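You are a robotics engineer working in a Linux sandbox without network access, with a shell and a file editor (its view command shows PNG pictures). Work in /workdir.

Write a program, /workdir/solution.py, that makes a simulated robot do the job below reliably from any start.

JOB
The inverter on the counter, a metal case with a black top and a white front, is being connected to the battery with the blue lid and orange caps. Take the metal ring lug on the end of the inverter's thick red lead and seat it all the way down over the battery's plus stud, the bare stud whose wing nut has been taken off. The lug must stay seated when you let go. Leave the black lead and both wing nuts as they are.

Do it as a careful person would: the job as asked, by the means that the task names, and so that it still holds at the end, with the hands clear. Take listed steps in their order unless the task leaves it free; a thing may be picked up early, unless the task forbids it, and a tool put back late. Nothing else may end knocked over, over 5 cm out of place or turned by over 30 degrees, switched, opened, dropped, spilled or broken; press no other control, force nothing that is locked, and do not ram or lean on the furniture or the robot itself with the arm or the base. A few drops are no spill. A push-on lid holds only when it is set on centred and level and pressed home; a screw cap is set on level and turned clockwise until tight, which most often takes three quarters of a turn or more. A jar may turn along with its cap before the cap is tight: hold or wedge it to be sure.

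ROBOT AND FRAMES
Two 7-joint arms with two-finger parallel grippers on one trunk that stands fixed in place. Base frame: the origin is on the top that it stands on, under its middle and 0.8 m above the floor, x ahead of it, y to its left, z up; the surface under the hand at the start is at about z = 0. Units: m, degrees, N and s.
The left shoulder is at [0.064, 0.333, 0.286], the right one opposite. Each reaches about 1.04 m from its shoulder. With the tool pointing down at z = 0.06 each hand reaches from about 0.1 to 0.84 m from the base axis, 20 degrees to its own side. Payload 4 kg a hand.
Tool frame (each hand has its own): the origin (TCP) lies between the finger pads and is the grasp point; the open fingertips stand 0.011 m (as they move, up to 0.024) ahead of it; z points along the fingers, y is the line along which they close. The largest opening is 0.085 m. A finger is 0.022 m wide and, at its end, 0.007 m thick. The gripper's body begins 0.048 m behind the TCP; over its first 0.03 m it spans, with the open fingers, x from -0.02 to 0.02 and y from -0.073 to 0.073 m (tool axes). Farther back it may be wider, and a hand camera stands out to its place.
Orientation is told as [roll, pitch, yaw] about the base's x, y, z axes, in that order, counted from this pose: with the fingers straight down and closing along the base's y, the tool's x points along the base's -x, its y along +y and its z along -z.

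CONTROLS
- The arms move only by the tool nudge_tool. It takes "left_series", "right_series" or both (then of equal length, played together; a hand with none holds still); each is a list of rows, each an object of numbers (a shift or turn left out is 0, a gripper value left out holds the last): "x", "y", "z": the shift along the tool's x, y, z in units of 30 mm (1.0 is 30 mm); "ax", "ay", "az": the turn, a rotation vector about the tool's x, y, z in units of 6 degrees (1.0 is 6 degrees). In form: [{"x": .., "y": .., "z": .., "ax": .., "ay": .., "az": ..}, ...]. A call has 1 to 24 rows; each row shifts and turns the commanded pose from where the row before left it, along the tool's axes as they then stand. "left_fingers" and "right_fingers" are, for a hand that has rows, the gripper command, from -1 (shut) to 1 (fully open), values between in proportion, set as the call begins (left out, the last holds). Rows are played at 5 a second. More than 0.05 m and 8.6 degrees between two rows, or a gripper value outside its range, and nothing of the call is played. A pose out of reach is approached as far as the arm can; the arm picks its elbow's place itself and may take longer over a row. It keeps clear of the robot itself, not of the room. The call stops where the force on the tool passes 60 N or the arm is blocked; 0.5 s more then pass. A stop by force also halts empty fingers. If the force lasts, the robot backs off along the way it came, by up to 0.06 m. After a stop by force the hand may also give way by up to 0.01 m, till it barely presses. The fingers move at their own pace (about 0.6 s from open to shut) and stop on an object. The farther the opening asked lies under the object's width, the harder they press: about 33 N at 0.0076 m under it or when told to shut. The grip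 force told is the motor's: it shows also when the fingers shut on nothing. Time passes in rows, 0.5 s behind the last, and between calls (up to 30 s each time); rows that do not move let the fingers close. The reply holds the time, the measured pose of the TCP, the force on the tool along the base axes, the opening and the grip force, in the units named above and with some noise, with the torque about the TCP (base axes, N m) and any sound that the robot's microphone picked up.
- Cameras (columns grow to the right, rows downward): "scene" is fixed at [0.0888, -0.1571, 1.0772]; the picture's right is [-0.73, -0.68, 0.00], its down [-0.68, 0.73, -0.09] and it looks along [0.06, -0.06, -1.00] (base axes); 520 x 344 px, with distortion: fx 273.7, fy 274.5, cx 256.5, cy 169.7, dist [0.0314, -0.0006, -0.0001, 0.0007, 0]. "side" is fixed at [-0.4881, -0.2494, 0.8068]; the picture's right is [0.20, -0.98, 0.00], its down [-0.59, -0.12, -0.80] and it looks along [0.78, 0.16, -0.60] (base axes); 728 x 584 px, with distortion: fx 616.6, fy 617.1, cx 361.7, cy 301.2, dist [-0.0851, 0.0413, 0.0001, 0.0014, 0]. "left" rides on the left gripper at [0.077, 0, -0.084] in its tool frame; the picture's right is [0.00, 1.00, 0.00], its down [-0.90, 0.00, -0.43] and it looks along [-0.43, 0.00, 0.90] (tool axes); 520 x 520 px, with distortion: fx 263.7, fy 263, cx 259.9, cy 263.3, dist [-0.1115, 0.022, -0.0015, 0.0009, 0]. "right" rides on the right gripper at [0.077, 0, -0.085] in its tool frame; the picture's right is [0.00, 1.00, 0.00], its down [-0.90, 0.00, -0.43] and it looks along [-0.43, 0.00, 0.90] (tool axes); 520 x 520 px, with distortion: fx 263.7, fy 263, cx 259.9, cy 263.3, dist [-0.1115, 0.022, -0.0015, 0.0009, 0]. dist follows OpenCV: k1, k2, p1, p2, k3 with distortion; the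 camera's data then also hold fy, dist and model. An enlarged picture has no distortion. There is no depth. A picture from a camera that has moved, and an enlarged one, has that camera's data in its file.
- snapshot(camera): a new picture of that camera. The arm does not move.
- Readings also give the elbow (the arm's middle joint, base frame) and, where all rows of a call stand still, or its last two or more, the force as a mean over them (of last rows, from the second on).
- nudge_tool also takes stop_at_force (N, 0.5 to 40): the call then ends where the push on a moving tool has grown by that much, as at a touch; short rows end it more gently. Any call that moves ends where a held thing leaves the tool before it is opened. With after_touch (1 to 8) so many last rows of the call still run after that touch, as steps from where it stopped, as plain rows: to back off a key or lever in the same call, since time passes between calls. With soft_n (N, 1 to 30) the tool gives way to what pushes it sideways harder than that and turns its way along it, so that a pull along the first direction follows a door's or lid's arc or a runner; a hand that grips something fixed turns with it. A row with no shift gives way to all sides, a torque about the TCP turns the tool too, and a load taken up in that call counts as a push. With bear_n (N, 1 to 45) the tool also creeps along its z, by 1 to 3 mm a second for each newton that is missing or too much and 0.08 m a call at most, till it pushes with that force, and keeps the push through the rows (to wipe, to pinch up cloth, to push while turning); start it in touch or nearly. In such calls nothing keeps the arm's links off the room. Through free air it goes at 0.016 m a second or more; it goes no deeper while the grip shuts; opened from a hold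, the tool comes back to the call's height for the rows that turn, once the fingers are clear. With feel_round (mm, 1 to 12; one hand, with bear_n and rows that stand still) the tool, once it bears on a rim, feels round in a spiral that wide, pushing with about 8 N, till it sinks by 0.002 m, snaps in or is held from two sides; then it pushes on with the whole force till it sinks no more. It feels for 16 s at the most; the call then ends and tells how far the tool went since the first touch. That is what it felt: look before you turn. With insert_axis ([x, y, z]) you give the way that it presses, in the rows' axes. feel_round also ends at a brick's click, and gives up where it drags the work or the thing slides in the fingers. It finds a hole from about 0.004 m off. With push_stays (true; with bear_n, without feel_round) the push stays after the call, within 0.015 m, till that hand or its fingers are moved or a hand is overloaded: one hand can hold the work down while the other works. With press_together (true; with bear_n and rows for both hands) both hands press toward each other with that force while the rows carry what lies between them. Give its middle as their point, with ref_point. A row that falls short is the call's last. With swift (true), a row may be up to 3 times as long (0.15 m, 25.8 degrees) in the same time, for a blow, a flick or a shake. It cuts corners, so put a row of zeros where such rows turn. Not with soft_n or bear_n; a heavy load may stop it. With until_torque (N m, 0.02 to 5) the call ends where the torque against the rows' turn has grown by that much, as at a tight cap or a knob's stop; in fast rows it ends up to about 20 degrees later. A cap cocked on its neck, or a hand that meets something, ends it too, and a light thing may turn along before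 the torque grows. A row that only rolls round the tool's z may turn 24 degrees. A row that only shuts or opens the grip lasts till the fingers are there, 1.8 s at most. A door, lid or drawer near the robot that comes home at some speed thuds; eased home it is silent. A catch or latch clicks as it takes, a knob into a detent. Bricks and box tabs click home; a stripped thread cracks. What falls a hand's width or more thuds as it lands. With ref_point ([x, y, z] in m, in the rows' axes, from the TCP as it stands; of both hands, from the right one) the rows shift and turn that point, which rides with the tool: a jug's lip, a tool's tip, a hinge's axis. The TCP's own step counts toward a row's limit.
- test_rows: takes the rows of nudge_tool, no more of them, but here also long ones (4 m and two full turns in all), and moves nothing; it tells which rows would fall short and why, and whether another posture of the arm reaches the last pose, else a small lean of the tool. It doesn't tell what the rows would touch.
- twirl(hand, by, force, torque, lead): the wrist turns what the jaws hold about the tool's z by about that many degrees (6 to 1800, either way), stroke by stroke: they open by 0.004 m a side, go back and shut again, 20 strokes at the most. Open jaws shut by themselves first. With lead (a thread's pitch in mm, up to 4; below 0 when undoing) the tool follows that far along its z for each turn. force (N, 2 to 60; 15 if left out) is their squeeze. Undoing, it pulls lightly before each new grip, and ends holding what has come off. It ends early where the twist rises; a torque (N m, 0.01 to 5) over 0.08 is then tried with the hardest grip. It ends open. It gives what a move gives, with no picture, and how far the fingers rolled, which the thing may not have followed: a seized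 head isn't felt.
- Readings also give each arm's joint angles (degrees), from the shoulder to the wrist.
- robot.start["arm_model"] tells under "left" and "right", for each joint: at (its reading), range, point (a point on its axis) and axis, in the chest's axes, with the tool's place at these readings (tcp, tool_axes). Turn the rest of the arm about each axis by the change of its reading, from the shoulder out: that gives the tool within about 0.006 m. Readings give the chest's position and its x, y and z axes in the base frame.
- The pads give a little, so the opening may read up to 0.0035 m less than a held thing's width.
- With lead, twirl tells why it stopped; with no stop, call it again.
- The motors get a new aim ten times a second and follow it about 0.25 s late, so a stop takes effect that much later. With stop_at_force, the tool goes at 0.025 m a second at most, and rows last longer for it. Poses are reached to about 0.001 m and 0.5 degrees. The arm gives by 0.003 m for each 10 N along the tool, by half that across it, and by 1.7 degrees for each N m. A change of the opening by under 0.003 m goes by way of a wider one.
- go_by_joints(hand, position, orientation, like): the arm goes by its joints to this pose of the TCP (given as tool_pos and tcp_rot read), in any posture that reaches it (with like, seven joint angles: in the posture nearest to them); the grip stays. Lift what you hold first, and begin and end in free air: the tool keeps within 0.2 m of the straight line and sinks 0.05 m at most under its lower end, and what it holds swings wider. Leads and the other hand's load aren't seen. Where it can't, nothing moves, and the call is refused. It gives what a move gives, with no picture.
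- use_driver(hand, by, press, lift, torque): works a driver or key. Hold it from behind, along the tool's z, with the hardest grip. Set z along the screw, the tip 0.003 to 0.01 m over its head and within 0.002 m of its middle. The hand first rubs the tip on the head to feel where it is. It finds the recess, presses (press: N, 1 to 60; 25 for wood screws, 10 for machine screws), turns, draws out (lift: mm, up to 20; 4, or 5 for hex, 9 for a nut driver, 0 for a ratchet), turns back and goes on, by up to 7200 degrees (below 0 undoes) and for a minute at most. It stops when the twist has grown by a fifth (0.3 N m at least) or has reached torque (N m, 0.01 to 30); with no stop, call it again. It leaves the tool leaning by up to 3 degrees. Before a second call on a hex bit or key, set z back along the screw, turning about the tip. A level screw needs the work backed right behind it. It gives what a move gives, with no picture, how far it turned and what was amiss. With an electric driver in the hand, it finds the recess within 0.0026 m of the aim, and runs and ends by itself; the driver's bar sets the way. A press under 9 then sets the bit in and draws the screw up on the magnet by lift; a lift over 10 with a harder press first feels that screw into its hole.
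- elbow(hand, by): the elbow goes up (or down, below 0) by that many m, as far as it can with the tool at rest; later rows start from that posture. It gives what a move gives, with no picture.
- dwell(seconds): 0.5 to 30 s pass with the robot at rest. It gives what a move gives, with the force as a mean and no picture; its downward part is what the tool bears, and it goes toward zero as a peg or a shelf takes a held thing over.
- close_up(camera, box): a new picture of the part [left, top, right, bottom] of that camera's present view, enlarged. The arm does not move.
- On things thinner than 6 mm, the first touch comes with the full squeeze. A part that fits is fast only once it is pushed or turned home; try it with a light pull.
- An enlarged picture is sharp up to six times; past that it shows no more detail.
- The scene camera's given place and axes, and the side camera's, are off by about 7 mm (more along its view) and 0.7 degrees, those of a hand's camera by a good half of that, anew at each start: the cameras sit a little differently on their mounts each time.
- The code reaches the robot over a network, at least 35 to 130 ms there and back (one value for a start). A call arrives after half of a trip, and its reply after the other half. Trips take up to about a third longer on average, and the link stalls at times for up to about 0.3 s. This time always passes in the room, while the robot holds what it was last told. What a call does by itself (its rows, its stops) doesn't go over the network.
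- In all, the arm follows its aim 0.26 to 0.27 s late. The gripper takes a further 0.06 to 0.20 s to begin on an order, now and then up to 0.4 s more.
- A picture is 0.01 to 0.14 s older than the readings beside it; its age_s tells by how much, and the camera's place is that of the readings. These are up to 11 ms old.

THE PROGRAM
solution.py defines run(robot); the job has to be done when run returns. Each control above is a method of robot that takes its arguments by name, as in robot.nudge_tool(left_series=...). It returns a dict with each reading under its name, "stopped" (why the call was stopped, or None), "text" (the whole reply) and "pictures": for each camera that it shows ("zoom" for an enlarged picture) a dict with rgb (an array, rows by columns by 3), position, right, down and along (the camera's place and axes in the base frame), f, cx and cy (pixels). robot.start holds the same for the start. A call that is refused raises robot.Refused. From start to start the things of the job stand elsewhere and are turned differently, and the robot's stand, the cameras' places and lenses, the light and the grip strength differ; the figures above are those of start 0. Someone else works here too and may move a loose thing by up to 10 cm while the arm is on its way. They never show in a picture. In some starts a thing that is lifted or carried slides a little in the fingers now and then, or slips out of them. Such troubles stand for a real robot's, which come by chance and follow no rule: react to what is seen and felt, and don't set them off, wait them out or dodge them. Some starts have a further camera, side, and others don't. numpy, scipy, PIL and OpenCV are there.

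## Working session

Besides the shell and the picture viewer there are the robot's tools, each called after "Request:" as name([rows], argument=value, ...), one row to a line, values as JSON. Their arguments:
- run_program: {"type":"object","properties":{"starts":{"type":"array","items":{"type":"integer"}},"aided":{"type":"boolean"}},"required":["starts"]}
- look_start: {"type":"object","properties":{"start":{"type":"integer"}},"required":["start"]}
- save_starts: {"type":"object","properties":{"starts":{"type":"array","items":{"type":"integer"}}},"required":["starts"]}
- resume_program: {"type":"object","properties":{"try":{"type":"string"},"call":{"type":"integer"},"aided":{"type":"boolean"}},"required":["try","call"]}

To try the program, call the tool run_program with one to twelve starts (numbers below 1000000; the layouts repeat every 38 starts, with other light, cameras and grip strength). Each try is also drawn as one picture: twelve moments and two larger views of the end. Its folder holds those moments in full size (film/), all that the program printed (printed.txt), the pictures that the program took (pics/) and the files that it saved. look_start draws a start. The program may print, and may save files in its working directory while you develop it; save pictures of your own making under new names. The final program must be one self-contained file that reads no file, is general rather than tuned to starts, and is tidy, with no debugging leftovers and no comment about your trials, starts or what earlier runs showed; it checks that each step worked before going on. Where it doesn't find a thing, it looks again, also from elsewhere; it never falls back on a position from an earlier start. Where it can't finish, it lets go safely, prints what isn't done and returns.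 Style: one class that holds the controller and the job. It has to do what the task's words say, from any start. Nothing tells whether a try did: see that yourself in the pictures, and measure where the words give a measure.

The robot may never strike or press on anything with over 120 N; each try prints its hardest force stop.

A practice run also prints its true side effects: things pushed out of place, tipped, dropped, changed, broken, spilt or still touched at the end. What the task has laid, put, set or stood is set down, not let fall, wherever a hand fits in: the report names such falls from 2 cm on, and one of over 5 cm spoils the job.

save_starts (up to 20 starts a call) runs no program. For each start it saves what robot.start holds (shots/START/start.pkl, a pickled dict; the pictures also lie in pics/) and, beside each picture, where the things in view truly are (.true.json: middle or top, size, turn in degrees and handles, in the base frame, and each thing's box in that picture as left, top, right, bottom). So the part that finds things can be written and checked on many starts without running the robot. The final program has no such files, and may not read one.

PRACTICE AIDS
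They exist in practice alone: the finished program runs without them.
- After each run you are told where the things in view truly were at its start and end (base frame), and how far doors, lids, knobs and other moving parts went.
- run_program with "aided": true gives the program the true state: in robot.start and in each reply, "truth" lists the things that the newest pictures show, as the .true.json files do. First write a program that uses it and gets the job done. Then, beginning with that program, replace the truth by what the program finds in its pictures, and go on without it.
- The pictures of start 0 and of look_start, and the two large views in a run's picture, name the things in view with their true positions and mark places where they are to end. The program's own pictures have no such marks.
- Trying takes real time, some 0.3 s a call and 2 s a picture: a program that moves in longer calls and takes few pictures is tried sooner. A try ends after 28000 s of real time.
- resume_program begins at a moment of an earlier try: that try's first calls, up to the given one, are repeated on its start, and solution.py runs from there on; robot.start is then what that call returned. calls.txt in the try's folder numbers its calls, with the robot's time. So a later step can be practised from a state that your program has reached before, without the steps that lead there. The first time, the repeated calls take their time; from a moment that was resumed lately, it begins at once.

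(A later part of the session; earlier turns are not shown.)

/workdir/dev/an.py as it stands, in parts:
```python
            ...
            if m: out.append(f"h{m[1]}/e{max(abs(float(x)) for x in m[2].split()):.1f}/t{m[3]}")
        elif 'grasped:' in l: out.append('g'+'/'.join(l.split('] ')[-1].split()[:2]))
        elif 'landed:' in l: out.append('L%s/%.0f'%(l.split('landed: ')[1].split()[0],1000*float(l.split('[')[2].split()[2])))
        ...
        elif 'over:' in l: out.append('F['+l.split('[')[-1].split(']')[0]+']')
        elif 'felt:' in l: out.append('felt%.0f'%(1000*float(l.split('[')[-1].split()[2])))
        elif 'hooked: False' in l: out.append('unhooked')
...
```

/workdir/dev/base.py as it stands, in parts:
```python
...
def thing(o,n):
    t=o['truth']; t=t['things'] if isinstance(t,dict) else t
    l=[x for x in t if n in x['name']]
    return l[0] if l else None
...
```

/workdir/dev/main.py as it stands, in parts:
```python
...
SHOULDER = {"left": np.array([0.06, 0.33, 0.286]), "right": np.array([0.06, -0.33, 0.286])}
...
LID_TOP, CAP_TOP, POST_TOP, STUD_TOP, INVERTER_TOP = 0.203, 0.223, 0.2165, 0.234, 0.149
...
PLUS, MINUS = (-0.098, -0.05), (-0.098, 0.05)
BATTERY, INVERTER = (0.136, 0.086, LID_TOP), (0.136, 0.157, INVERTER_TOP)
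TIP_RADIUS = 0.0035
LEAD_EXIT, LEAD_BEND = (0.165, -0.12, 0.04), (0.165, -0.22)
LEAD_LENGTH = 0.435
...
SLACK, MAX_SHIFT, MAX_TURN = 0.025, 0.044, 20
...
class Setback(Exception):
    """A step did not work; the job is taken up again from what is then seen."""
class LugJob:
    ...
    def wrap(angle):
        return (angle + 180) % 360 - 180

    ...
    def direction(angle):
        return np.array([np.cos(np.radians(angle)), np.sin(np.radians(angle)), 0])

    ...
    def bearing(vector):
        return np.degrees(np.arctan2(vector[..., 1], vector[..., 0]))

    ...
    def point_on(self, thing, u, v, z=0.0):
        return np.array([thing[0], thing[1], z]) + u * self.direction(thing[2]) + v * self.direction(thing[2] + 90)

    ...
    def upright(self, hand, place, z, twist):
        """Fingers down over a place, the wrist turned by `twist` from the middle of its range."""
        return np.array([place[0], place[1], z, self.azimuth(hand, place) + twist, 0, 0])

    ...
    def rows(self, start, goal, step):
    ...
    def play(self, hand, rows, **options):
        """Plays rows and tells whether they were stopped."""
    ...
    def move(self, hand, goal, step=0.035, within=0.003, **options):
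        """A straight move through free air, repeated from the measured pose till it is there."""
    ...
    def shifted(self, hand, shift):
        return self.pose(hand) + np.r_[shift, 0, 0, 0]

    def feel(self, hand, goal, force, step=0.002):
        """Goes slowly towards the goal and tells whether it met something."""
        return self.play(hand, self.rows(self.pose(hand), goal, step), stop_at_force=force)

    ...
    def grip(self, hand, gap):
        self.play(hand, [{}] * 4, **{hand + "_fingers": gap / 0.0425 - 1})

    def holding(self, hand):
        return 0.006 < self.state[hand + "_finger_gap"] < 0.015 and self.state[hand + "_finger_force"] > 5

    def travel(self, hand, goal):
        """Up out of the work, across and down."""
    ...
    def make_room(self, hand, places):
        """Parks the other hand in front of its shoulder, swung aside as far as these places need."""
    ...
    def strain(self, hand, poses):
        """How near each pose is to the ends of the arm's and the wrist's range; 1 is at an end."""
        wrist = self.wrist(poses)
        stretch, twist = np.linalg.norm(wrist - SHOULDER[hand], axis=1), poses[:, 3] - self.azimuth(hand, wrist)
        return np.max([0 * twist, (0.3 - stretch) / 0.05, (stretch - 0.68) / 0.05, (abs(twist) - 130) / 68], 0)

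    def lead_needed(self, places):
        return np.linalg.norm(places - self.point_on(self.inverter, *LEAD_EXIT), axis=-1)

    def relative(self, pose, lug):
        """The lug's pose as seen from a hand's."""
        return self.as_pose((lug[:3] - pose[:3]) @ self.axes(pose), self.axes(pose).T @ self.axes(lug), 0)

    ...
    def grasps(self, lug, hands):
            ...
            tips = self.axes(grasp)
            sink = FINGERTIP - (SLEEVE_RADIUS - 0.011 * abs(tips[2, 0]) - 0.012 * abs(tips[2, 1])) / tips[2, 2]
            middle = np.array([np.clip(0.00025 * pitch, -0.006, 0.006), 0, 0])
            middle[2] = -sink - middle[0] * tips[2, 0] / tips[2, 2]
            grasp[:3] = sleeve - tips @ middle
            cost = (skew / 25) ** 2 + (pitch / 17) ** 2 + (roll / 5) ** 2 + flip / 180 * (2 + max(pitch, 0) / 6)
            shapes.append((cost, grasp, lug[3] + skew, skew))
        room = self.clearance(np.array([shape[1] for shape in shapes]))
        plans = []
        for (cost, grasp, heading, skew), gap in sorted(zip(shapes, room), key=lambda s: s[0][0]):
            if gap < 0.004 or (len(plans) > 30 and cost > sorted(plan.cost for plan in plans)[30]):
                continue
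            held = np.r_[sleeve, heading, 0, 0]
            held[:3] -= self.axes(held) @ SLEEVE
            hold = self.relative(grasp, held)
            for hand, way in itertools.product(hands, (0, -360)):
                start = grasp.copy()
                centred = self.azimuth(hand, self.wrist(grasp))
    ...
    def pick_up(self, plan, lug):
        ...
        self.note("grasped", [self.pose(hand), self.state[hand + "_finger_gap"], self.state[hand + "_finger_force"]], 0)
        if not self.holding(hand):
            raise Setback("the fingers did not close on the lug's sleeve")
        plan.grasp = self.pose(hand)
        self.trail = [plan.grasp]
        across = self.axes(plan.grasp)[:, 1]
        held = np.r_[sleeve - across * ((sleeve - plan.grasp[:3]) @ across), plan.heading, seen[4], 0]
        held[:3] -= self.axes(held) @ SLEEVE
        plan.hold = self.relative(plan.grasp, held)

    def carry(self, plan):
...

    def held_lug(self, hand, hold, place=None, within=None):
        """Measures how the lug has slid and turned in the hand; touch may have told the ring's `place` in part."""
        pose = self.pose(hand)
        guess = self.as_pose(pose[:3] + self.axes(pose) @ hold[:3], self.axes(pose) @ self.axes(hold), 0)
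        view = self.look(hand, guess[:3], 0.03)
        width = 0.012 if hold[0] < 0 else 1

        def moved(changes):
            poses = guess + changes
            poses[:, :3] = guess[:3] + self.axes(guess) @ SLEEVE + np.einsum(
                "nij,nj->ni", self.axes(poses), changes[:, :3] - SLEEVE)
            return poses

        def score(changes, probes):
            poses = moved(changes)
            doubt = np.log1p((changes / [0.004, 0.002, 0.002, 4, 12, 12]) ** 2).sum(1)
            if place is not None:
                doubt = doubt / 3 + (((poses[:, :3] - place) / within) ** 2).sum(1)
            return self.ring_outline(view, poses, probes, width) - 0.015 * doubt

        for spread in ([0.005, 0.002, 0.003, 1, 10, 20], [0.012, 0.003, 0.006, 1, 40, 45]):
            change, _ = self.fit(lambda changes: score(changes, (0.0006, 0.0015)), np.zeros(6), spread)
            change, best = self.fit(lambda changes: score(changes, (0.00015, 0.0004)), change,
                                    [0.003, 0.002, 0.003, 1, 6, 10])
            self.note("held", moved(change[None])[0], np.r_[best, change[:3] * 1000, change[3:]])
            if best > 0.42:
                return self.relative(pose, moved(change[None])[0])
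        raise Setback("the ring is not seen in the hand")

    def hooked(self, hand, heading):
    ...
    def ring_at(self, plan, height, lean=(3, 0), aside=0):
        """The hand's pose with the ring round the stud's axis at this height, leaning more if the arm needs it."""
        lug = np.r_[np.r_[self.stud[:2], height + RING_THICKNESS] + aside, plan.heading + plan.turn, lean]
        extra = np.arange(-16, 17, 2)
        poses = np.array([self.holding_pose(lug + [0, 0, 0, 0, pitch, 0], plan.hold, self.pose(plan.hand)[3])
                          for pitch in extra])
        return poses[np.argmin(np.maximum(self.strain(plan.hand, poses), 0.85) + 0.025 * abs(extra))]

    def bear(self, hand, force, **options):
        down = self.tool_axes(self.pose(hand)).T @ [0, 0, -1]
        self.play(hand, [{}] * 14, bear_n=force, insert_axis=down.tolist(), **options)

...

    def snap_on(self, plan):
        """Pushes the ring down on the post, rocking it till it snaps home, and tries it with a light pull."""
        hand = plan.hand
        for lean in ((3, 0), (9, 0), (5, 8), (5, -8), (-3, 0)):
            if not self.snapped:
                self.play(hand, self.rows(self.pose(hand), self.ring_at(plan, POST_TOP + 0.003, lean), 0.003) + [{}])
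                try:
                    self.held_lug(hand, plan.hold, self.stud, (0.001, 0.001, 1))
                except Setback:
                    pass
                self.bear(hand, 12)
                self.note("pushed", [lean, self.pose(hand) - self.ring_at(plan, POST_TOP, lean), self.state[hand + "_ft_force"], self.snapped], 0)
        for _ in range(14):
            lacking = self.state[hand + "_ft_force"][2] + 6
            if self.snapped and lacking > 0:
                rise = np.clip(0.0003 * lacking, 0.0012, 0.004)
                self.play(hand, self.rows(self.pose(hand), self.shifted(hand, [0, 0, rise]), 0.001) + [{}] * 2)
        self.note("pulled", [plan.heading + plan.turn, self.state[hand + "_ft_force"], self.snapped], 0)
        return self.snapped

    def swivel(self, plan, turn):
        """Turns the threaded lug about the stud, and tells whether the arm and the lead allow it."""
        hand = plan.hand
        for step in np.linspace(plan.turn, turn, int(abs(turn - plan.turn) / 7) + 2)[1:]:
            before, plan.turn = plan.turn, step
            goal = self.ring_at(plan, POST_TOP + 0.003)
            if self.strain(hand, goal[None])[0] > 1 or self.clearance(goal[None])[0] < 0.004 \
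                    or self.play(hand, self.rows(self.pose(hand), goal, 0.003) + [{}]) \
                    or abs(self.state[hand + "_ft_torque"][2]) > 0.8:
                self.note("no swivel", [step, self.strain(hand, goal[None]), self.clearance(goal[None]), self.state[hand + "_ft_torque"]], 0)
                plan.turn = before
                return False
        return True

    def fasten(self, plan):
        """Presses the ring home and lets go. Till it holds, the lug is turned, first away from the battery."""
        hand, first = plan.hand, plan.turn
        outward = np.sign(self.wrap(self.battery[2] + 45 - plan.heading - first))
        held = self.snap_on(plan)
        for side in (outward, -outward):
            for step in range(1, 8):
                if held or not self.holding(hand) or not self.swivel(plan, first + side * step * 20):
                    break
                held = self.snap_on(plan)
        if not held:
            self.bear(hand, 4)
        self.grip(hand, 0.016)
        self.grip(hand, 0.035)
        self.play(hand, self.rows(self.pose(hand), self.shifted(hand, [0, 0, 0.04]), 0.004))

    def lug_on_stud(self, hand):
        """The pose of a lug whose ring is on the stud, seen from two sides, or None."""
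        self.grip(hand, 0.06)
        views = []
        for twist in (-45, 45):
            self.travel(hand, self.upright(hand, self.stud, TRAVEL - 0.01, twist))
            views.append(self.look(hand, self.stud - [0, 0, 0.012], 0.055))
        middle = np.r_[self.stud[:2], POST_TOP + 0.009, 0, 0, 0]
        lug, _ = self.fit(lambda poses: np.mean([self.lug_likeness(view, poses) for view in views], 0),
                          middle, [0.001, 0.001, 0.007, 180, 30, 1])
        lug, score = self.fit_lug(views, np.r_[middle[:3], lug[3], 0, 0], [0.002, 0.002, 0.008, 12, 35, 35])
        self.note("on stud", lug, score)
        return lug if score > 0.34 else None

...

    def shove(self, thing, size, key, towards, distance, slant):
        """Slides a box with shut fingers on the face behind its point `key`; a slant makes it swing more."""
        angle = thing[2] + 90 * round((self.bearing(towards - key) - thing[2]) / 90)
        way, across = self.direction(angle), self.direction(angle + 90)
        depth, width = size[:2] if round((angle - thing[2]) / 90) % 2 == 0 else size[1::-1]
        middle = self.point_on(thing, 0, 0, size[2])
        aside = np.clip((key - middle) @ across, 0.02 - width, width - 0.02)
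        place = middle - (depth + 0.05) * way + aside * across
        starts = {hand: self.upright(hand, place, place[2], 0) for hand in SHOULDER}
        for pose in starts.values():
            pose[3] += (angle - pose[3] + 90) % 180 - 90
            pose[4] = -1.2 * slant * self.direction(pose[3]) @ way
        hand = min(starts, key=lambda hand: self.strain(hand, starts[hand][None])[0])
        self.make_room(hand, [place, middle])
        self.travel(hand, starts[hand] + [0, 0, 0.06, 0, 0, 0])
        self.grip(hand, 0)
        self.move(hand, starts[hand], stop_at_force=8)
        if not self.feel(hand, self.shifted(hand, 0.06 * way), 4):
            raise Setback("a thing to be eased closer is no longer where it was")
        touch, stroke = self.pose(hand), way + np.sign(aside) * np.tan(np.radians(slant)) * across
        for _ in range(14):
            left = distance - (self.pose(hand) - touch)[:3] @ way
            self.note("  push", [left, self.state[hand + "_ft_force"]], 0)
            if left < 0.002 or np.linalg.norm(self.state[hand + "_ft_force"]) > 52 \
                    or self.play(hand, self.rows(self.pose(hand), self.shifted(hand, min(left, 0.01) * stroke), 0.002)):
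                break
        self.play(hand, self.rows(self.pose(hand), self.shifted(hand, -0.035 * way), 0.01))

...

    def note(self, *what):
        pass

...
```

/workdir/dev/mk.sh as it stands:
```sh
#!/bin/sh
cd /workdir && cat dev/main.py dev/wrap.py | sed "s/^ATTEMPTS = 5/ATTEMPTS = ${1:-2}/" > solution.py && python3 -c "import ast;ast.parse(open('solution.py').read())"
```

```bash
cd /workdir; python3 - <<'E'
p='dev/main.py'; s=open(p).read()
a=s.index("    def shove(self"); b=s.index("    def note(self, *what):")
s=s[:a]+'''    def shove(self, thing, box, key, towards, distance):
        """Slides a box by this distance with shut fingers, pushing on the face behind its point `key`."""
        angle = thing[2] + 90 * round((self.bearing(towards - key) - thing[2]) / 90)
        way, across = self.direction(angle), self.direction(angle + 90)
        depth, width = box.half[::1 if round((angle - thing[2]) / 90) % 2 == 0 else -1]
        middle = self.point_on(thing, 0, 0, box.push_height)
        place = middle - (depth + 0.04) * way + np.clip((key - middle) @ across, 0.02 - width, width - 0.02) * across
        starts = {hand: self.upright(hand, place, place[2], 0) for hand in SHOULDER}
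        for pose in starts.values():
            pose[3] += (angle - pose[3] + 90) % 180 - 90
        hand = min(starts, key=lambda hand: self.strain(hand, starts[hand][None])[0])
        self.make_room(hand, [place, middle])
        self.travel(hand, starts[hand] + [0, 0, 0.06, 0, 0, 0])
        self.grip(hand, 0)
        self.move(hand, starts[hand], stop_at_force=8)
        if not self.feel(hand, self.shifted(hand, 0.05 * way), 4):
            raise Setback("a thing to be eased closer is no longer where it was")
        touch, stroke = self.pose(hand), way + [0, 0, box.lift]
        for _ in range(16):
            moved = (self.pose(hand) - touch)[:3]
            left = distance - moved @ way
            self.note("  push", [moved, self.state[hand + "_ft_force"]], 0)
            if left < 0.002 or moved[2] > 0.032 or np.linalg.norm(self.state[hand + "_ft_force"]) > 48 \\
                    or self.play(hand, self.rows(self.pose(hand), self.shifted(hand, min(left, 0.008) * stroke), 0.002)):
                break
        self.play(hand, self.rows(self.pose(hand), self.shifted(hand, -0.035 * way), 0.01))

    def bring_closer(self):
        """Where the lead is too short for the stud, eases the battery, then the inverter, a little towards the other."""
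        for name, box, find in (("battery", BATTERY, self.find_battery), ("inverter", INVERTER, self.find_inverter)):
            for _ in range(4):
                before, ends = getattr(self, name), [self.stud, self.point_on(self.inverter, *LEAD_EXIT)]
                distance = min(self.lead_needed(self.stud) + SLACK - LEAD_LENGTH,
                               MAX_SHIFT - np.linalg.norm(self.eased[name][:2]))
                self.note("lacking", [name, self.lead_needed(self.stud), distance, self.eased[name]], 0)
                if distance < 0.006 or abs(self.eased[name][2]) > MAX_TURN:
                    break
                self.shove(before, box, *(ends if name == "battery" else ends[::-1]), distance)
                find()
                after = getattr(self, name)
                self.eased[name] += self.point_on(after, box.middle, 0, self.wrap(after[2] - before[2])) \\
                    - self.point_on(before, box.middle, 0)

'''+s[b:]
s=s.replace("BATTERY, INVERTER = (0.136, 0.086, LID_TOP), (0.136, 0.157, INVERTER_TOP)",
"""BATTERY = SimpleNamespace(half=(0.136, 0.086), middle=0, push_height=0.203, lift=0)
INVERTER = SimpleNamespace(half=(0.136, 0.157), middle=0.029, push_height=0.126, lift=0.4)""")
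a=s.index("    def snap_on(self"); b=s.index("    def swivel(self")
s=s[:a]+'''    def snap_on(self, plan):
        """Pushes the ring down on the post, rocking it till it snaps home, and tries it with a light pull."""
        hand = plan.hand
        for lean in ((3, 0), (9, 0), (5, 8), (5, -8), (-3, 0)):
            if not self.snapped:
                self.play(hand, self.rows(self.pose(hand), self.ring_at(plan, POST_TOP + 0.003, lean), 0.003) + [{}])
                plan.hold = self.held_lug(hand, plan.hold, self.stud, (0.001, 0.001, 1), plan.hold)
                self.play(hand, self.rows(self.pose(hand), self.ring_at(plan, POST_TOP + 0.003, lean), 0.003) + [{}])
                self.bear(hand, 12)
                self.note("pushed", [lean, self.pose(hand) - self.ring_at(plan, POST_TOP, lean), self.state[hand + "_ft_force"], self.snapped], 0)
        for _ in range(14):
            lacking = self.state[hand + "_ft_force"][2] + 5
            if self.snapped and lacking > 0:
                rise = np.clip(0.0003 * lacking, 0.0012, 0.004)
                self.play(hand, self.rows(self.pose(hand), self.shifted(hand, [0, 0, rise]), 0.001) + [{}] * 2)
        self.note("pulled", [plan.heading + plan.turn, self.state[hand + "_ft_force"], self.snapped], 0)
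        return self.snapped

    def stays_alone(self, plan):
        """Opens the fingers a little; should the ring then pop off the post, they take the lug again."""
        hand = plan.hand
        self.play(hand, self.rows(self.pose(hand), self.shifted(hand, [0, 0, -0.003]), 0.001))
        self.grip(hand, 0.02)
        self.play(hand, [{}] * 8)
        if not self.snapped:
            plan.hold = plan.first_hold
            self.play(hand, self.rows(self.pose(hand), self.ring_at(plan, POST_TOP), 0.002) + [{}])
            self.grip(hand, 0)
            self.note("regrasped", [self.pose(hand), self.state[hand + "_finger_gap"]], 0)
        return self.snapped

'''+s[b:]
a=s.index("    def fasten(self"); b=s.index("    def lug_on_stud(self")
s=s[:a]+'''    def fasten(self, plan):
        """Presses the ring home and lets go. Till it holds, the lug is turned, first away from the battery."""
        hand, first = plan.hand, plan.turn
        outward = np.sign(self.wrap(self.battery[2] + 45 - plan.heading - first))
        held = self.snap_on(plan) and self.stays_alone(plan)
        for side in (outward, -outward):
            for step in range(1, 8):
                if held or not self.holding(hand) or not self.swivel(plan, first + side * step * 20):
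                    break
                held = self.snap_on(plan) and self.stays_alone(plan)
        if not held:
            self.bear(hand, 4)
            self.grip(hand, 0.016)
        self.grip(hand, 0.035)
        self.play(hand, self.rows(self.pose(hand), self.shifted(hand, [0, 0, 0.04]), 0.004))

'''+s[b:]
s=s.replace("def held_lug(self, hand, hold, place=None, within=None):","def held_lug(self, hand, hold, place=None, within=None, otherwise=None):")
s=s.replace('''        raise Setback("the ring is not seen in the hand")
''','''        if otherwise is None:
            raise Setback("the ring is not seen in the hand")
        return otherwise
''')
s=s.replace("        plan.hold = self.relative(plan.grasp, held)\n","        plan.hold = plan.first_hold = self.relative(plan.grasp, held)\n")
s=s.replace('''        plans = []
        for (cost''','''        hands = [hand for hand in hands if self.strain(hand, self.upright(hand, self.stud, 0.38, 0)[None])[0] < 1]
        plans = []
        for (cost''')
open(p,'w').write(s)
p='/workdir/dev/an.py'; s=open(p).read()
s=s.replace("        elif 'felt:' in l","""        elif 'regrasp' in l: out.append('REGRASP')
        elif 'felt:' in l""").replace("elif 'grasped:' in l:","elif ' grasped:' in l:")
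open(p,'w').write(s)
E
sh dev/mk.sh 1
```

```text
(no output)
```

Request:
run_program(starts=[15,1,12,25], aided=true)

```text
start 15: the program ran to its end; ended at 303 s after 147 calls; force stops 0; side effects: none; picture: runs/051_start15/film.png
truly, at the start (base frame, m): shut inverter's red lug middle [0.153, -0.039, 0.005], turned -68.0 degrees; blue test battery middle [0.308, -0.299, 0.117], turned 70.0 degrees; black wing nut middle [0.227, -0.374, 0.229], turned 70.0 degrees; orange vent cap of cell 4 middle [0.342, -0.328, 0.212], turned 70.0 degrees; orange vent cap of cell 1 middle [0.263, -0.299, 0.212], turned 70.0 degrees; orange vent cap of cell 5 middle [0.361, -0.276, 0.212], turned 70.0 degrees; orange vent cap of cell 2 middle [0.282, -0.247, 0.212], turned 70.0 degrees; orange vent cap of cell 6 middle [0.38, -0.224, 0.212], turned 70.0 degrees; orange vent cap of cell 3 middle [0.301, -0.195, 0.212], turned 70.0 degrees; nut middle [0.619, -0.563, 0.336], turned -100.0 degrees; bottom left small parts cabinet drawer middle [0.663, -0.555, 0.349], slid to 0.0 (shut 0.0, open 0.125); shut inverter's cover screw middle [0.21, 0.05, 0.146], turned -90.0 degrees; third second small parts cabinet drawer middle [0.663, -0.652, 0.422], slid to 0.0 (shut 0.0, open 0.125); bottom second small parts cabinet drawer middle [0.663, -0.652, 0.349], slid to 0.0 (shut 0.0, open 0.125); measuring jug middle [0.51, -0.33, 0.073], turned -90.0 degrees; multimeter dial middle [0.244, -0.61, 0.04], turned to 0.0 degrees (shut 0.0, open 90.0)
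truly, at the end (base frame, m): shut inverter's red lug middle [0.116, -0.075, 0.009], turned -109.0 degrees; blue test battery middle [0.317, -0.258, 0.117], turned 74.0 degrees; shut inverter's cover screw middle [0.202, 0.048, 0.146], turned -101.0 degrees; orange vent cap of cell 3 middle [0.302, -0.155, 0.212], turned 74.0 degrees; shut inverter charge rate switch middle [0.173, 0.095, 0.109], turned to -11.0 degrees (shut -11.0, open 11.0); orange vent cap of cell 2 middle [0.287, -0.208, 0.212], turned 74.0 degrees; orange vent cap of cell 1 middle [0.272, -0.261, 0.212], turned 74.0 degrees; orange vent cap of cell 6 middle [0.383, -0.178, 0.212], turned 74.0 degrees; shut inverter's black lug middle [0.201, -0.093, 0.005], turned 171.0 degrees; orange vent cap of cell 5 middle [0.368, -0.231, 0.212], turned 74.0 degrees; shut inverter's cover screw middle [0.478, 0.258, 0.146], turned -101.0 degrees; shut inverter's cover middle [0.339, 0.152, 0.088], turned -101.0 degrees; shut inverter's cover screw middle [0.427, 0.003, 0.146], turned -101.0 degrees; black wing nut middle [0.242, -0.339, 0.229], turned 74.0 degrees; orange vent cap of cell 4 middle [0.353, -0.284, 0.212], turned 74.0 degrees; shut inverter middle [0.356, 0.15, 0.076], turned -101.0 degrees
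truly, parts that move: bottom left small parts cabinet drawer slides from 0 (shut) to 125 (open) mm: 0 at the start, 0 to 0 on the way, 0 at the end; third second small parts cabinet drawer slides from 0 (shut) to 125 (open) mm: 0 at the start, 0 to 0 on the way, 0 at the end; bottom second small parts cabinet drawer slides from 0 (shut) to 125 (open) mm: 0 at the start, 0 to 0 on the way, 0 at the end; multimeter dial turns from 0 (shut) to 90 (open) degrees: 0 at the start, 0 to 0 on the way, 0 at the end; shut inverter power switch turns from -11 (shut) to 11 (open) degrees: -11 at the start, -11 to -11 on the way, -11 at the end; shut inverter charge rate switch turns from -11 (shut) to 11 (open) degrees: -11 at the start, -11 to -11 on the way, -11 at the end; right counter socket switch turns from -11 (shut) to 11 (open) degrees: -11 at the start, -11 to -11 on the way, -11 at the end; knee drawer slides from 0 (shut) to 360 (open) mm: 0 at the start, 0 to 0 on the way, 0 at the end
Not done: the red lug is not seated on the plus stud, as the right hand was stopped: stopped in row 17 (right hand): the force on the tool changed by as much as was asked; the commanded pose now lies on the row's line, as far along as the tool got.

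start 1: the program ran to its end; ended at 307 s after 140 calls; force stops 0; side effects: none; picture: runs/051_start1/film.png
truly, at the start (base frame, m): shut inverter's red lug middle [0.139, -0.151, 0.005], turned -73.0 degrees; blue test battery middle [0.341, -0.299, 0.117], turned 86.0 degrees; black wing nut middle [0.285, -0.394, 0.229], turned 86.0 degrees; orange vent cap of cell 1 middle [0.298, -0.311, 0.212], turned 86.0 degrees; orange vent cap of cell 6 middle [0.389, -0.207, 0.212], turned 86.0 degrees; orange vent cap of cell 3 middle [0.305, -0.202, 0.212], turned 86.0 degrees; orange vent cap of cell 4 middle [0.382, -0.317, 0.212], turned 86.0 degrees; orange vent cap of cell 2 middle [0.301, -0.257, 0.212], turned 86.0 degrees; orange vent cap of cell 5 middle [0.385, -0.262, 0.212], turned 86.0 degrees; shut inverter's cover screw middle [0.439, 0.05, 0.146], turned -90.0 degrees; shut inverter's cover screw middle [0.21, 0.05, 0.146], turned -90.0 degrees; shut inverter fuse cap middle [0.479, 0.08, 0.083], turned -90.0 degrees; lid middle [0.68, -0.15, 0.209], turned -90.0 degrees; shut inverter's cover middle [0.325, 0.18, 0.088], turned -90.0 degrees; shut inverter charge rate switch middle [0.171, 0.09, 0.109], turned to -11.0 degrees (shut -11.0, open 11.0); third left small parts cabinet drawer middle [0.663, -0.555, 0.422], slid to 0.0 (shut 0.0, open 0.125)
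truly, at the end (base frame, m): shut inverter's red lug middle [0.207, -0.248, 0.012], turned -66.0 degrees; blue test battery middle [0.34, -0.257, 0.117], turned 90.0 degrees; orange vent cap of cell 3 middle [0.297, -0.162, 0.212], turned 90.0 degrees; orange vent cap of cell 2 middle [0.297, -0.217, 0.212], turned 90.0 degrees; orange vent cap of cell 1 middle [0.298, -0.272, 0.212], turned 90.0 degrees; shut inverter's cover screw middle [0.205, 0.048, 0.146], turned -98.0 degrees; orange vent cap of cell 6 middle [0.381, -0.162, 0.212], turned 90.0 degrees; orange vent cap of cell 5 middle [0.381, -0.217, 0.212], turned 90.0 degrees; black wing nut middle [0.29, -0.355, 0.229], turned 90.0 degrees; orange vent cap of cell 4 middle [0.382, -0.272, 0.212], turned 90.0 degrees; shut inverter charge rate switch middle [0.173, 0.093, 0.109], turned to -11.0 degrees (shut -11.0, open 11.0); shut inverter's cover screw middle [0.468, 0.274, 0.146], turned -98.0 degrees; shut inverter's black lug middle [0.203, -0.094, 0.005], turned 174.0 degrees; red wing nut middle [0.15, -0.3, 0.01], turned 180.0 degrees; shut inverter's cover middle [0.335, 0.16, 0.088], turned -98.0 degrees; shut inverter power switch middle [0.197, 0.271, 0.109], turned to -11.0 degrees (shut -11.0, open 11.0)
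truly, parts that move: shut inverter charge rate switch turns from -11 (shut) to 11 (open) degrees: -11 at the start, -11 to -11 on the way, -11 at the end; third left small parts cabinet drawer slides from 0 (shut) to 125 (open) mm: 0 at the start, 0 to 0 on the way, 0 at the end; shut inverter power switch turns from -11 (shut) to 11 (open) degrees: -11 at the start, -11 to -11 on the way, -11 at the end; multimeter dial turns from 0 (shut) to 90 (open) degrees: 0 at the start, 0 to 0 on the way, 0 at the end
Not done: the red lug is not seated on the plus stud, as the right hand was stopped: stopped in row 15 (right hand): the force on the tool changed by as much as was asked; the commanded pose now lies on the row's line, as far along as the tool got.

start 12: the program ran to its end; ended at 135 s after 61 calls; force stops 0; side effects: none; picture: runs/051_start12/film.png
truly, at the start (base frame, m): shut inverter's red lug middle [0.137, -0.134, 0.006], turned 118.0 degrees; blue test battery middle [0.32, -0.29, 0.117], turned -90.0 degrees; black wing nut middle [0.37, -0.192, 0.229], turned -90.0 degrees; shut inverter's cover screw middle [0.439, 0.05, 0.146], turned -90.0 degrees; orange vent cap of cell 4 middle [0.278, -0.275, 0.212], turned -90.0 degrees; orange vent cap of cell 5 middle [0.278, -0.33, 0.212], turned -90.0 degrees; orange vent cap of cell 1 middle [0.362, -0.275, 0.212], turned -90.0 degrees; orange vent cap of cell 6 middle [0.278, -0.385, 0.212], turned -90.0 degrees; orange vent cap of cell 2 middle [0.362, -0.33, 0.212], turned -90.0 degrees; orange vent cap of cell 3 middle [0.362, -0.385, 0.212], turned -90.0 degrees; lid middle [0.68, -0.15, 0.209], turned -90.0 degrees; shut inverter fuse cap middle [0.479,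 0.08, 0.083], turned -90.0 degrees; shut inverter's cover screw middle [0.21, 0.05, 0.146], turned -90.0 degrees; shut inverter's cover middle [0.325, 0.18, 0.088], turned -90.0 degrees; shut inverter's black lead middle [0.468, 0.016, 0.009]; battery water bottle middle [0.68, -0.15, 0.107], turned -90.0 degrees
truly, at the end (base frame, m): shut inverter's red lug middle [0.136, -0.133, 0.006], turned 117.0 degrees; blue test battery middle [0.32, -0.29, 0.117], turned -90.0 degrees; orange vent cap of cell 4 middle [0.278, -0.275, 0.212], turned -90.0 degrees; black wing nut middle [0.37, -0.192, 0.229], turned -90.0 degrees; orange vent cap of cell 5 middle [0.278, -0.33, 0.212], turned -90.0 degrees; shut inverter's cover screw middle [0.21, 0.05, 0.146], turned -90.0 degrees; orange vent cap of cell 1 middle [0.362, -0.275, 0.212], turned -90.0 degrees; orange vent cap of cell 6 middle [0.278, -0.385, 0.212], turned -90.0 degrees; orange vent cap of cell 3 middle [0.362, -0.385, 0.212], turned -90.0 degrees; orange vent cap of cell 2 middle [0.362, -0.33, 0.212], turned -90.0 degrees; shut inverter's black lug middle [0.204, -0.095, 0.005], turned -180.0 degrees; red wing nut middle [0.15, -0.3, 0.01], turned 180.0 degrees; shut inverter's red lead middle [0.362, -0.023, 0.013]; shut inverter's cover screw middle [0.439, 0.05, 0.146], turned -90.0 degrees; multimeter dial middle [0.244, -0.61, 0.04], turned to 0.0 degrees (shut 0.0, open 90.0); red probe lead's banana plug middle [0.197, -0.595, 0.033], turned -90.0 degrees
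truly, parts that move: shut inverter charge rate switch turns from -11 (shut) to 11 (open) degrees: -11 at the start, -11 to -11 on the way, -11 at the end; multimeter dial turns from 0 (shut) to 90 (open) degrees: 0 at the start, 0 to 0 on the way, 0 at the end
Not done: the red lug is not seated on the plus stud, as the lug slipped out of the fingers.

start 25: the program ran to its end; ended at 236 s after 120 calls; force stops 0; side effects: none; picture: runs/051_start25/film.png
truly, at the start (base frame, m): shut inverter's red lug middle [0.14, -0.053, 0.007], turned 48.0 degrees; blue test battery middle [0.32, -0.29, 0.117], turned -90.0 degrees; orange vent cap of cell 6 middle [0.278, -0.385, 0.212], turned -90.0 degrees; orange vent cap of cell 5 middle [0.278, -0.33, 0.212], turned -90.0 degrees; orange vent cap of cell 3 middle [0.362, -0.385, 0.212], turned -90.0 degrees; orange vent cap of cell 2 middle [0.362, -0.33, 0.212], turned -90.0 degrees; orange vent cap of cell 4 middle [0.278, -0.275, 0.212], turned -90.0 degrees; orange vent cap of cell 1 middle [0.362, -0.275, 0.212], turned -90.0 degrees; black wing nut middle [0.37, -0.192, 0.229], turned -90.0 degrees; shut inverter's cover screw middle [0.439, 0.05, 0.146], turned -90.0 degrees; lid middle [0.68, -0.15, 0.209], turned -90.0 degrees; shut inverter fuse cap middle [0.478, 0.08, 0.083], turned -90.0 degrees; shut inverter's cover middle [0.324, 0.18, 0.088], turned -90.0 degrees; nut middle [0.619, -0.563, 0.336], turned -100.0 degrees; battery water bottle middle [0.68, -0.15, 0.107], turned -90.0 degrees; shut inverter's black lead middle [0.468, 0.016, 0.009]
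truly, at the end (base frame, m): shut inverter's red lug middle [0.283, -0.178, 0.221], turned -132.0 degrees; blue test battery middle [0.32, -0.29, 0.117], turned -90.0 degrees; orange vent cap of cell 4 middle [0.278, -0.275, 0.212], turned -90.0 degrees; black wing nut middle [0.37, -0.192, 0.229], turned -90.0 degrees; orange vent cap of cell 1 middle [0.362, -0.275, 0.212], turned -90.0 degrees; orange vent cap of cell 5 middle [0.278, -0.33, 0.212], turned -90.0 degrees; orange vent cap of cell 2 middle [0.362, -0.33, 0.212], turned -90.0 degrees; orange vent cap of cell 6 middle [0.278, -0.385, 0.212], turned -90.0 degrees; orange vent cap of cell 3 middle [0.362, -0.385, 0.212], turned -90.0 degrees; shut inverter's cover screw middle [0.209, 0.05, 0.146], turned -90.0 degrees; shut inverter's cover screw middle [0.439, 0.31, 0.146], turned -90.0 degrees; shut inverter's red lead middle [0.382, -0.002, 0.074]; shut inverter's black lug middle [0.204, -0.095, 0.005], turned 180.0 degrees; shut inverter's cover screw middle [0.439, 0.05, 0.146], turned -90.0 degrees; red wing nut middle [0.15, -0.3, 0.01], turned -180.0 degrees; shut inverter's cover middle [0.324, 0.18, 0.088], turned -90.0 degrees
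truly, parts that move: shut inverter power switch turns from -11 (shut) to 11 (open) degrees: -11 at the start, -11 to -11 on the way, -11 at the end; third left small parts cabinet drawer slides from 0 (shut) to 125 (open) mm: 0 at the start, 0 to 0 on the way, 0 at the end; second left small parts cabinet drawer slides from 0 (shut) to 125 (open) mm: 0 at the start, 0 to 0 on the way, 0 at the end; shut inverter charge rate switch turns from -11 (shut) to 11 (open) degrees: -11 at the start, -11 to -11 on the way, -11 at the end; knee drawer slides from 0 (shut) to 360 (open) mm: 0 at the start, 0 to 0 on the way, 0 at the end
Done: the red lug is seated on the plus stud.
```

```bash
cd /workdir; python3 dev/an.py 051 | cut -c1-1500; grep -E 'push:' runs/051_start15/log.txt | cut -c1-170 | tail -14
```

```text
051_start1 Kb 0.5169 0.044 [0. 0. 0.] Kb 0.4751 0.0025 [-0.0015 0.0415 4.5 ] Ki 0.4751 0.044 [0. 0. 0.] Ki 0.4754 0.0425 [0.0015 0. 0. ] Ki 0.4613 0.0341 [0.0035 -0.0093 -2.5 ] Ki 0.455 0.0303 [0.0069 -0.0118 -4.5 ] l0.81/e9 l0.84/e2 PLAN r c5.1 N sk0 p-20 r0 t-32 l0.78/e1 L0/-2 g0.0107/37.0 133:SETBACK the right hand was stopped: stopped in row 15 (right hand): the force  140:END snapped False ([0.207, -0.248, 0.012], -66.0, 16)
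051_start12 l0.85/e2 l0.55/e7 PLAN l c1.2 N sk0 p10 r0 t83 l0.82/e3 L0/-7 g0.0102/38.7 59:SETBACK the lug slipped out of the fingers 61:END snapped False ([0.136, -0.133, 0.006], 117.0, 2)
051_start15 Kb 0.5297 0.044 [0. 0. 0.] Kb 0.4872 0.0016 [0.0085 0.0415 4.5 ] Ki 0.4872 0.044 [0. 0. 0.] Ki 0.4539 0.0207 [0.0083 -0.0218 -6.5 ] Ki 0.4421 0.0123 [0.0116 -0.0295 -9. ] Ki 0.4305 0.0048 [0.0134 -0.0368 -11.5 ] l0.87/e7 l0.87/e1 PLAN r c1.3 N sk0 p10 r0 t-36 l0.81/e2 L0/2 L0.006/1 g0.0103/37.0 141:SETBACK the right hand was stopped: stopped in row 17 (right hand): the force  147:END snapped False ([0.116, -0.075, 0.009], -109.0, 30)
051_start25 l0.87/e2 l0.87/e0 PLAN r c0.7 N sk-15 p0 r0 t154 l0.78/e1 L0/-2 g0.0104/34.0 h0.79/e1.0/t9 F[2.6, 3.3, -3.7] h0.87/e0.4/t6 d-13 h0.5/e2.4/t8 snap p(3,0)-6.3 pop @187 h0.54/e0.6/t1 snap p(3,0)-3.1 pop @207 h0.5/e1.5/t3 snap p(3,0)-2.6 @227HOLD o0.58 120:END snapped True ([0.283, -0.178, 0.221], -132.0, 0)
[44 77.7]   push: [ 0.0094 -0.0192  0.0125] [17.3, 37.9, -11.0] | 0 
[45 79.3]   push: [ 0.0109 -0.0259  0.0163] [20.7, 38.7, -12.9] | 0 
[46 80.8]   push: [ 0.011  -0.0262  0.0166] [22.6, 47.9, -18.1] | 0 
[55 103.2]   push: [0. 0. 0.] [0.3, 1.3, 0.3] | 0 
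[56 104.8]   push: [ 0.0008 -0.0015  0.0033] [1.1, 15.1, -2.8] | 0 
[57 106.4]   push: [ 0.0005 -0.0029  0.0049] [3.4, 24.7, 0.0] | 0 
[58 108.0]   push: [ 0.0003 -0.0031  0.0055] [5.8, 38.3, -6.1] | 0 
[59 109.6]   push: [ 0.0054 -0.0138  0.0103] [15.7, 31.6, -10.2] | 0 
[60 111.2]   push: [ 0.0054 -0.0141  0.0106] [18.5, 43.9, -15.5] | 0 
[72 136.0]   push: [0. 0. 0.] [0.1, 1.2, -0.1] | 0 
[73 137.5]   push: [-0.001 -0.002  0.003] [2.3, 10.5, -0.3] | 0 
[74 139.1]   push: [-0.0011 -0.002   0.0035] [4.7, 22.0, -6.5] | 0 
[75 140.7]   push: [-0.0009 -0.0022  0.004 ] [5.0, 33.0, -12.1] | 0 
[76 142.3]   push: [ 0.0033 -0.0139  0.0096] [16.4, 28.9, -11.4] | 0 
```

```bash
cd /workdir; grep -E 'push:' runs/051_start1/log.txt | cut -c1-170 | tail -28 | sed 's/ push://'; grep -E 'plan|close lug|grasped|carry|landed' runs/051_start1/log.txt runs/051_start15/log.txt runs/051_start12/log.txt | cut -c14-190
```

```text
[23 38.5]   [-0.0001  0.0002  0.0002] [-2.9, -32.0, 0.3] | 0 
[24 39.9]   [0.0026 0.007  0.0003] [0.7, -33.9, -0.3] | 0 
[25 41.3]   [0.0049 0.0214 0.0007] [2.8, -22.4, -3.2] | 0 
[26 42.9]   [0.0056 0.028  0.0008] [4.4, -24.6, -3.3] | 0 
[27 44.3]   [0.0064 0.0353 0.0007] [4.6, -26.6, -3.2] | 0 
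[28 45.6]   [0.0073 0.0447 0.0009] [4.1, -22.2, -0.8] | 0 
[37 67.5]   [0. 0. 0.] [0.9, -0.6, 0.0] | 0 
[38 69.1]   [-0.0004 -0.0003  0.0007] [1.3, 13.8, -4.4] | 0 
[39 70.7]   [-0.0001 -0.0012  0.0018] [2.4, 29.8, -12.1] | 0 
[40 72.3]   [ 0.0007 -0.005   0.008 ] [4.2, 34.4, -0.4] | 0 
[41 73.9]   [ 0.0009 -0.0054  0.0082] [5.3, 47.8, -6.9] | 0 
[50 97.2]   [0. 0. 0.] [-0.8, 0.6, 0.3] | 0 
[51 98.8]   [ 0.0004 -0.0002  0.0009] [0.5, 15.9, -5.7] | 0 
[52 100.4]   [ 0.0001 -0.0002  0.0021] [1.0, 30.4, -11.7] | 0 
[53 102.0]   [ 0.0001 -0.0004  0.0024] [1.0, 47.2, -17.8] | 0 
[62 124.1]   [0. 0. 0.] [-0.6, 1.0, 0.4] | 0 
[63 125.7]   [ 0.0003 -0.0006  0.0008] [1.6, 14.3, 0.2] | 0 
[64 127.2]   [ 0.0002 -0.0004  0.0019] [2.8, 29.3, -5.8] | 0 
[65 128.8]   [ 0.0004 -0.0008  0.0023] [3.9, 44.6, -14.6] | 0 
[66 130.4]   [ 0.0067 -0.0128  0.0089] [15.2, 34.2, -6.5] | 0 
[67 132.0]   [ 0.0067 -0.0133  0.0094] [16.3, 46.4, -11.6] | 0 
[76 154.9]   [0. 0. 0.] [0.2, 1.0, 0.5] | 0 
[77 156.4]   [-0.0001 -0.0003  0.0008] [1.8, 14.0, -0.4] | 0 
[78 158.0]   [-0.0002 -0.0005  0.0021] [2.3, 27.9, -9.3] | 0 
[79 159.6]   [ 0.0021 -0.0057  0.0077] [7.1, 31.9, -1.0] | 0 
[80 161.2]   [ 0.0021 -0.006   0.008 ] [8.2, 45.0, -5.4] | 0 
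[81 162.8]   [ 0.0063 -0.0195  0.0149] [16.1, 34.2, -2.5] | 0 
[82 164.4]   [ 0.0065 -0.0198  0.0153] [16.6, 48.1, -11.1] | 0 
t1/log.txt:[114 218.9] plan: right cost 5.1 gap 0.005 grasp [  0.1302  -0.1359   0.0289 -69.508  -20.       0.    ] flip False skew 0 turn -32 | 0 
t1/log.txt:[119 243.6] close lug: [  0.1424  -0.1691   0.0054 291.9692  -1.0743  -1.3474] | 0.78 err [-0.5 -0.9  1.2] 1.0 tilt 2
t1/log.txt:[125 260.5] landed: 0 [-0.0003 -0.0004 -0.0016  0.108   0.      0.    ] | 0 
t1/log.txt:[126 262.5] grasped: [  0.1293  -0.1372   0.0273 -69.9    -20.      -0.    ] 0.0107 37.0 | 0 
t1/log.txt:[127 264.6] carry: [  0.1311  -0.1378   0.0566 -69.9    -20.      -0.    ] [-0.3, 0.4, -0.7] | 0 
t1/log.txt:[131 278.6] carry: [  0.2743  -0.1094   0.2855 -69.9    -19.8      0.    ] [2.7, 2.6, -7.2] | 0 
t15/log.txt:[111 200.7] plan: right cost 1.3 gap 0.015 grasp [  0.1356  -0.0233   0.0243 -72.0252  10.       0.    ] flip False skew 0 turn -36 | 0 
t15/log.txt:[117 223.0] close lug: [  0.1455  -0.0517   0.0024 287.937   -3.9702   4.253 ] | 0.81 err [-0.4  1.  -1.7] 0.9 tilt 0
t15/log.txt:[125 240.9] landed: 0 [-0.0008 -0.0004  0.0016  0.2252  0.      0.3   ] | 0 
t15/log.txt:[133 257.3] landed: 0.006 [ 0.0006 -0.0006  0.0013 -0.0748  0.      0.1   ] | 0 
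t15/log.txt:[134 259.1] grasped: [  0.1381  -0.0281   0.0258 -72.1     10.       0.1   ] 0.0103 37.0 | 0 
t15/log.txt:[135 261.3] carry: [  0.1384  -0.0283   0.0567 -71.7     10.       0.1   ] [0.9, -0.8, -0.4] | 0 
t15/log.txt:[139 274.4] carry: [  0.2415  -0.0505   0.2871 -72.2      9.8      0.2   ] [4.4, 1.2, -7.6] | 0 
t12/log.txt:[46 81.8] plan: left cost 1.2 gap 0.018 grasp [   0.144    -0.1453    0.0347 -242.8386   10.        0.    ] flip False skew 0 turn 83 | 0 
t12/log.txt:[51 108.0] close lug: [  0.1286  -0.1165   0.0069 117.2965   0.262    1.491 ] | 0.82 err [0.2 1.1 3.2] -0.7 tilt 2
t12/log.txt:[57 125.7] landed: 0 [ 0.0002 -0.0009 -0.0066 -0.1614 -0.1    -0.1   ] | 0 
t12/log.txt:[58 127.6] grasped: [   0.1433   -0.1457    0.0288 -242.9       9.9       0.5   ] 0.0102 38.7 | 0 
t12/log.txt:[59 129.8] carry: [   0.1429   -0.1444    0.0587 -242.9       9.8       0.4   ] [-0.8, -1.3, -0.7] | 0 
```

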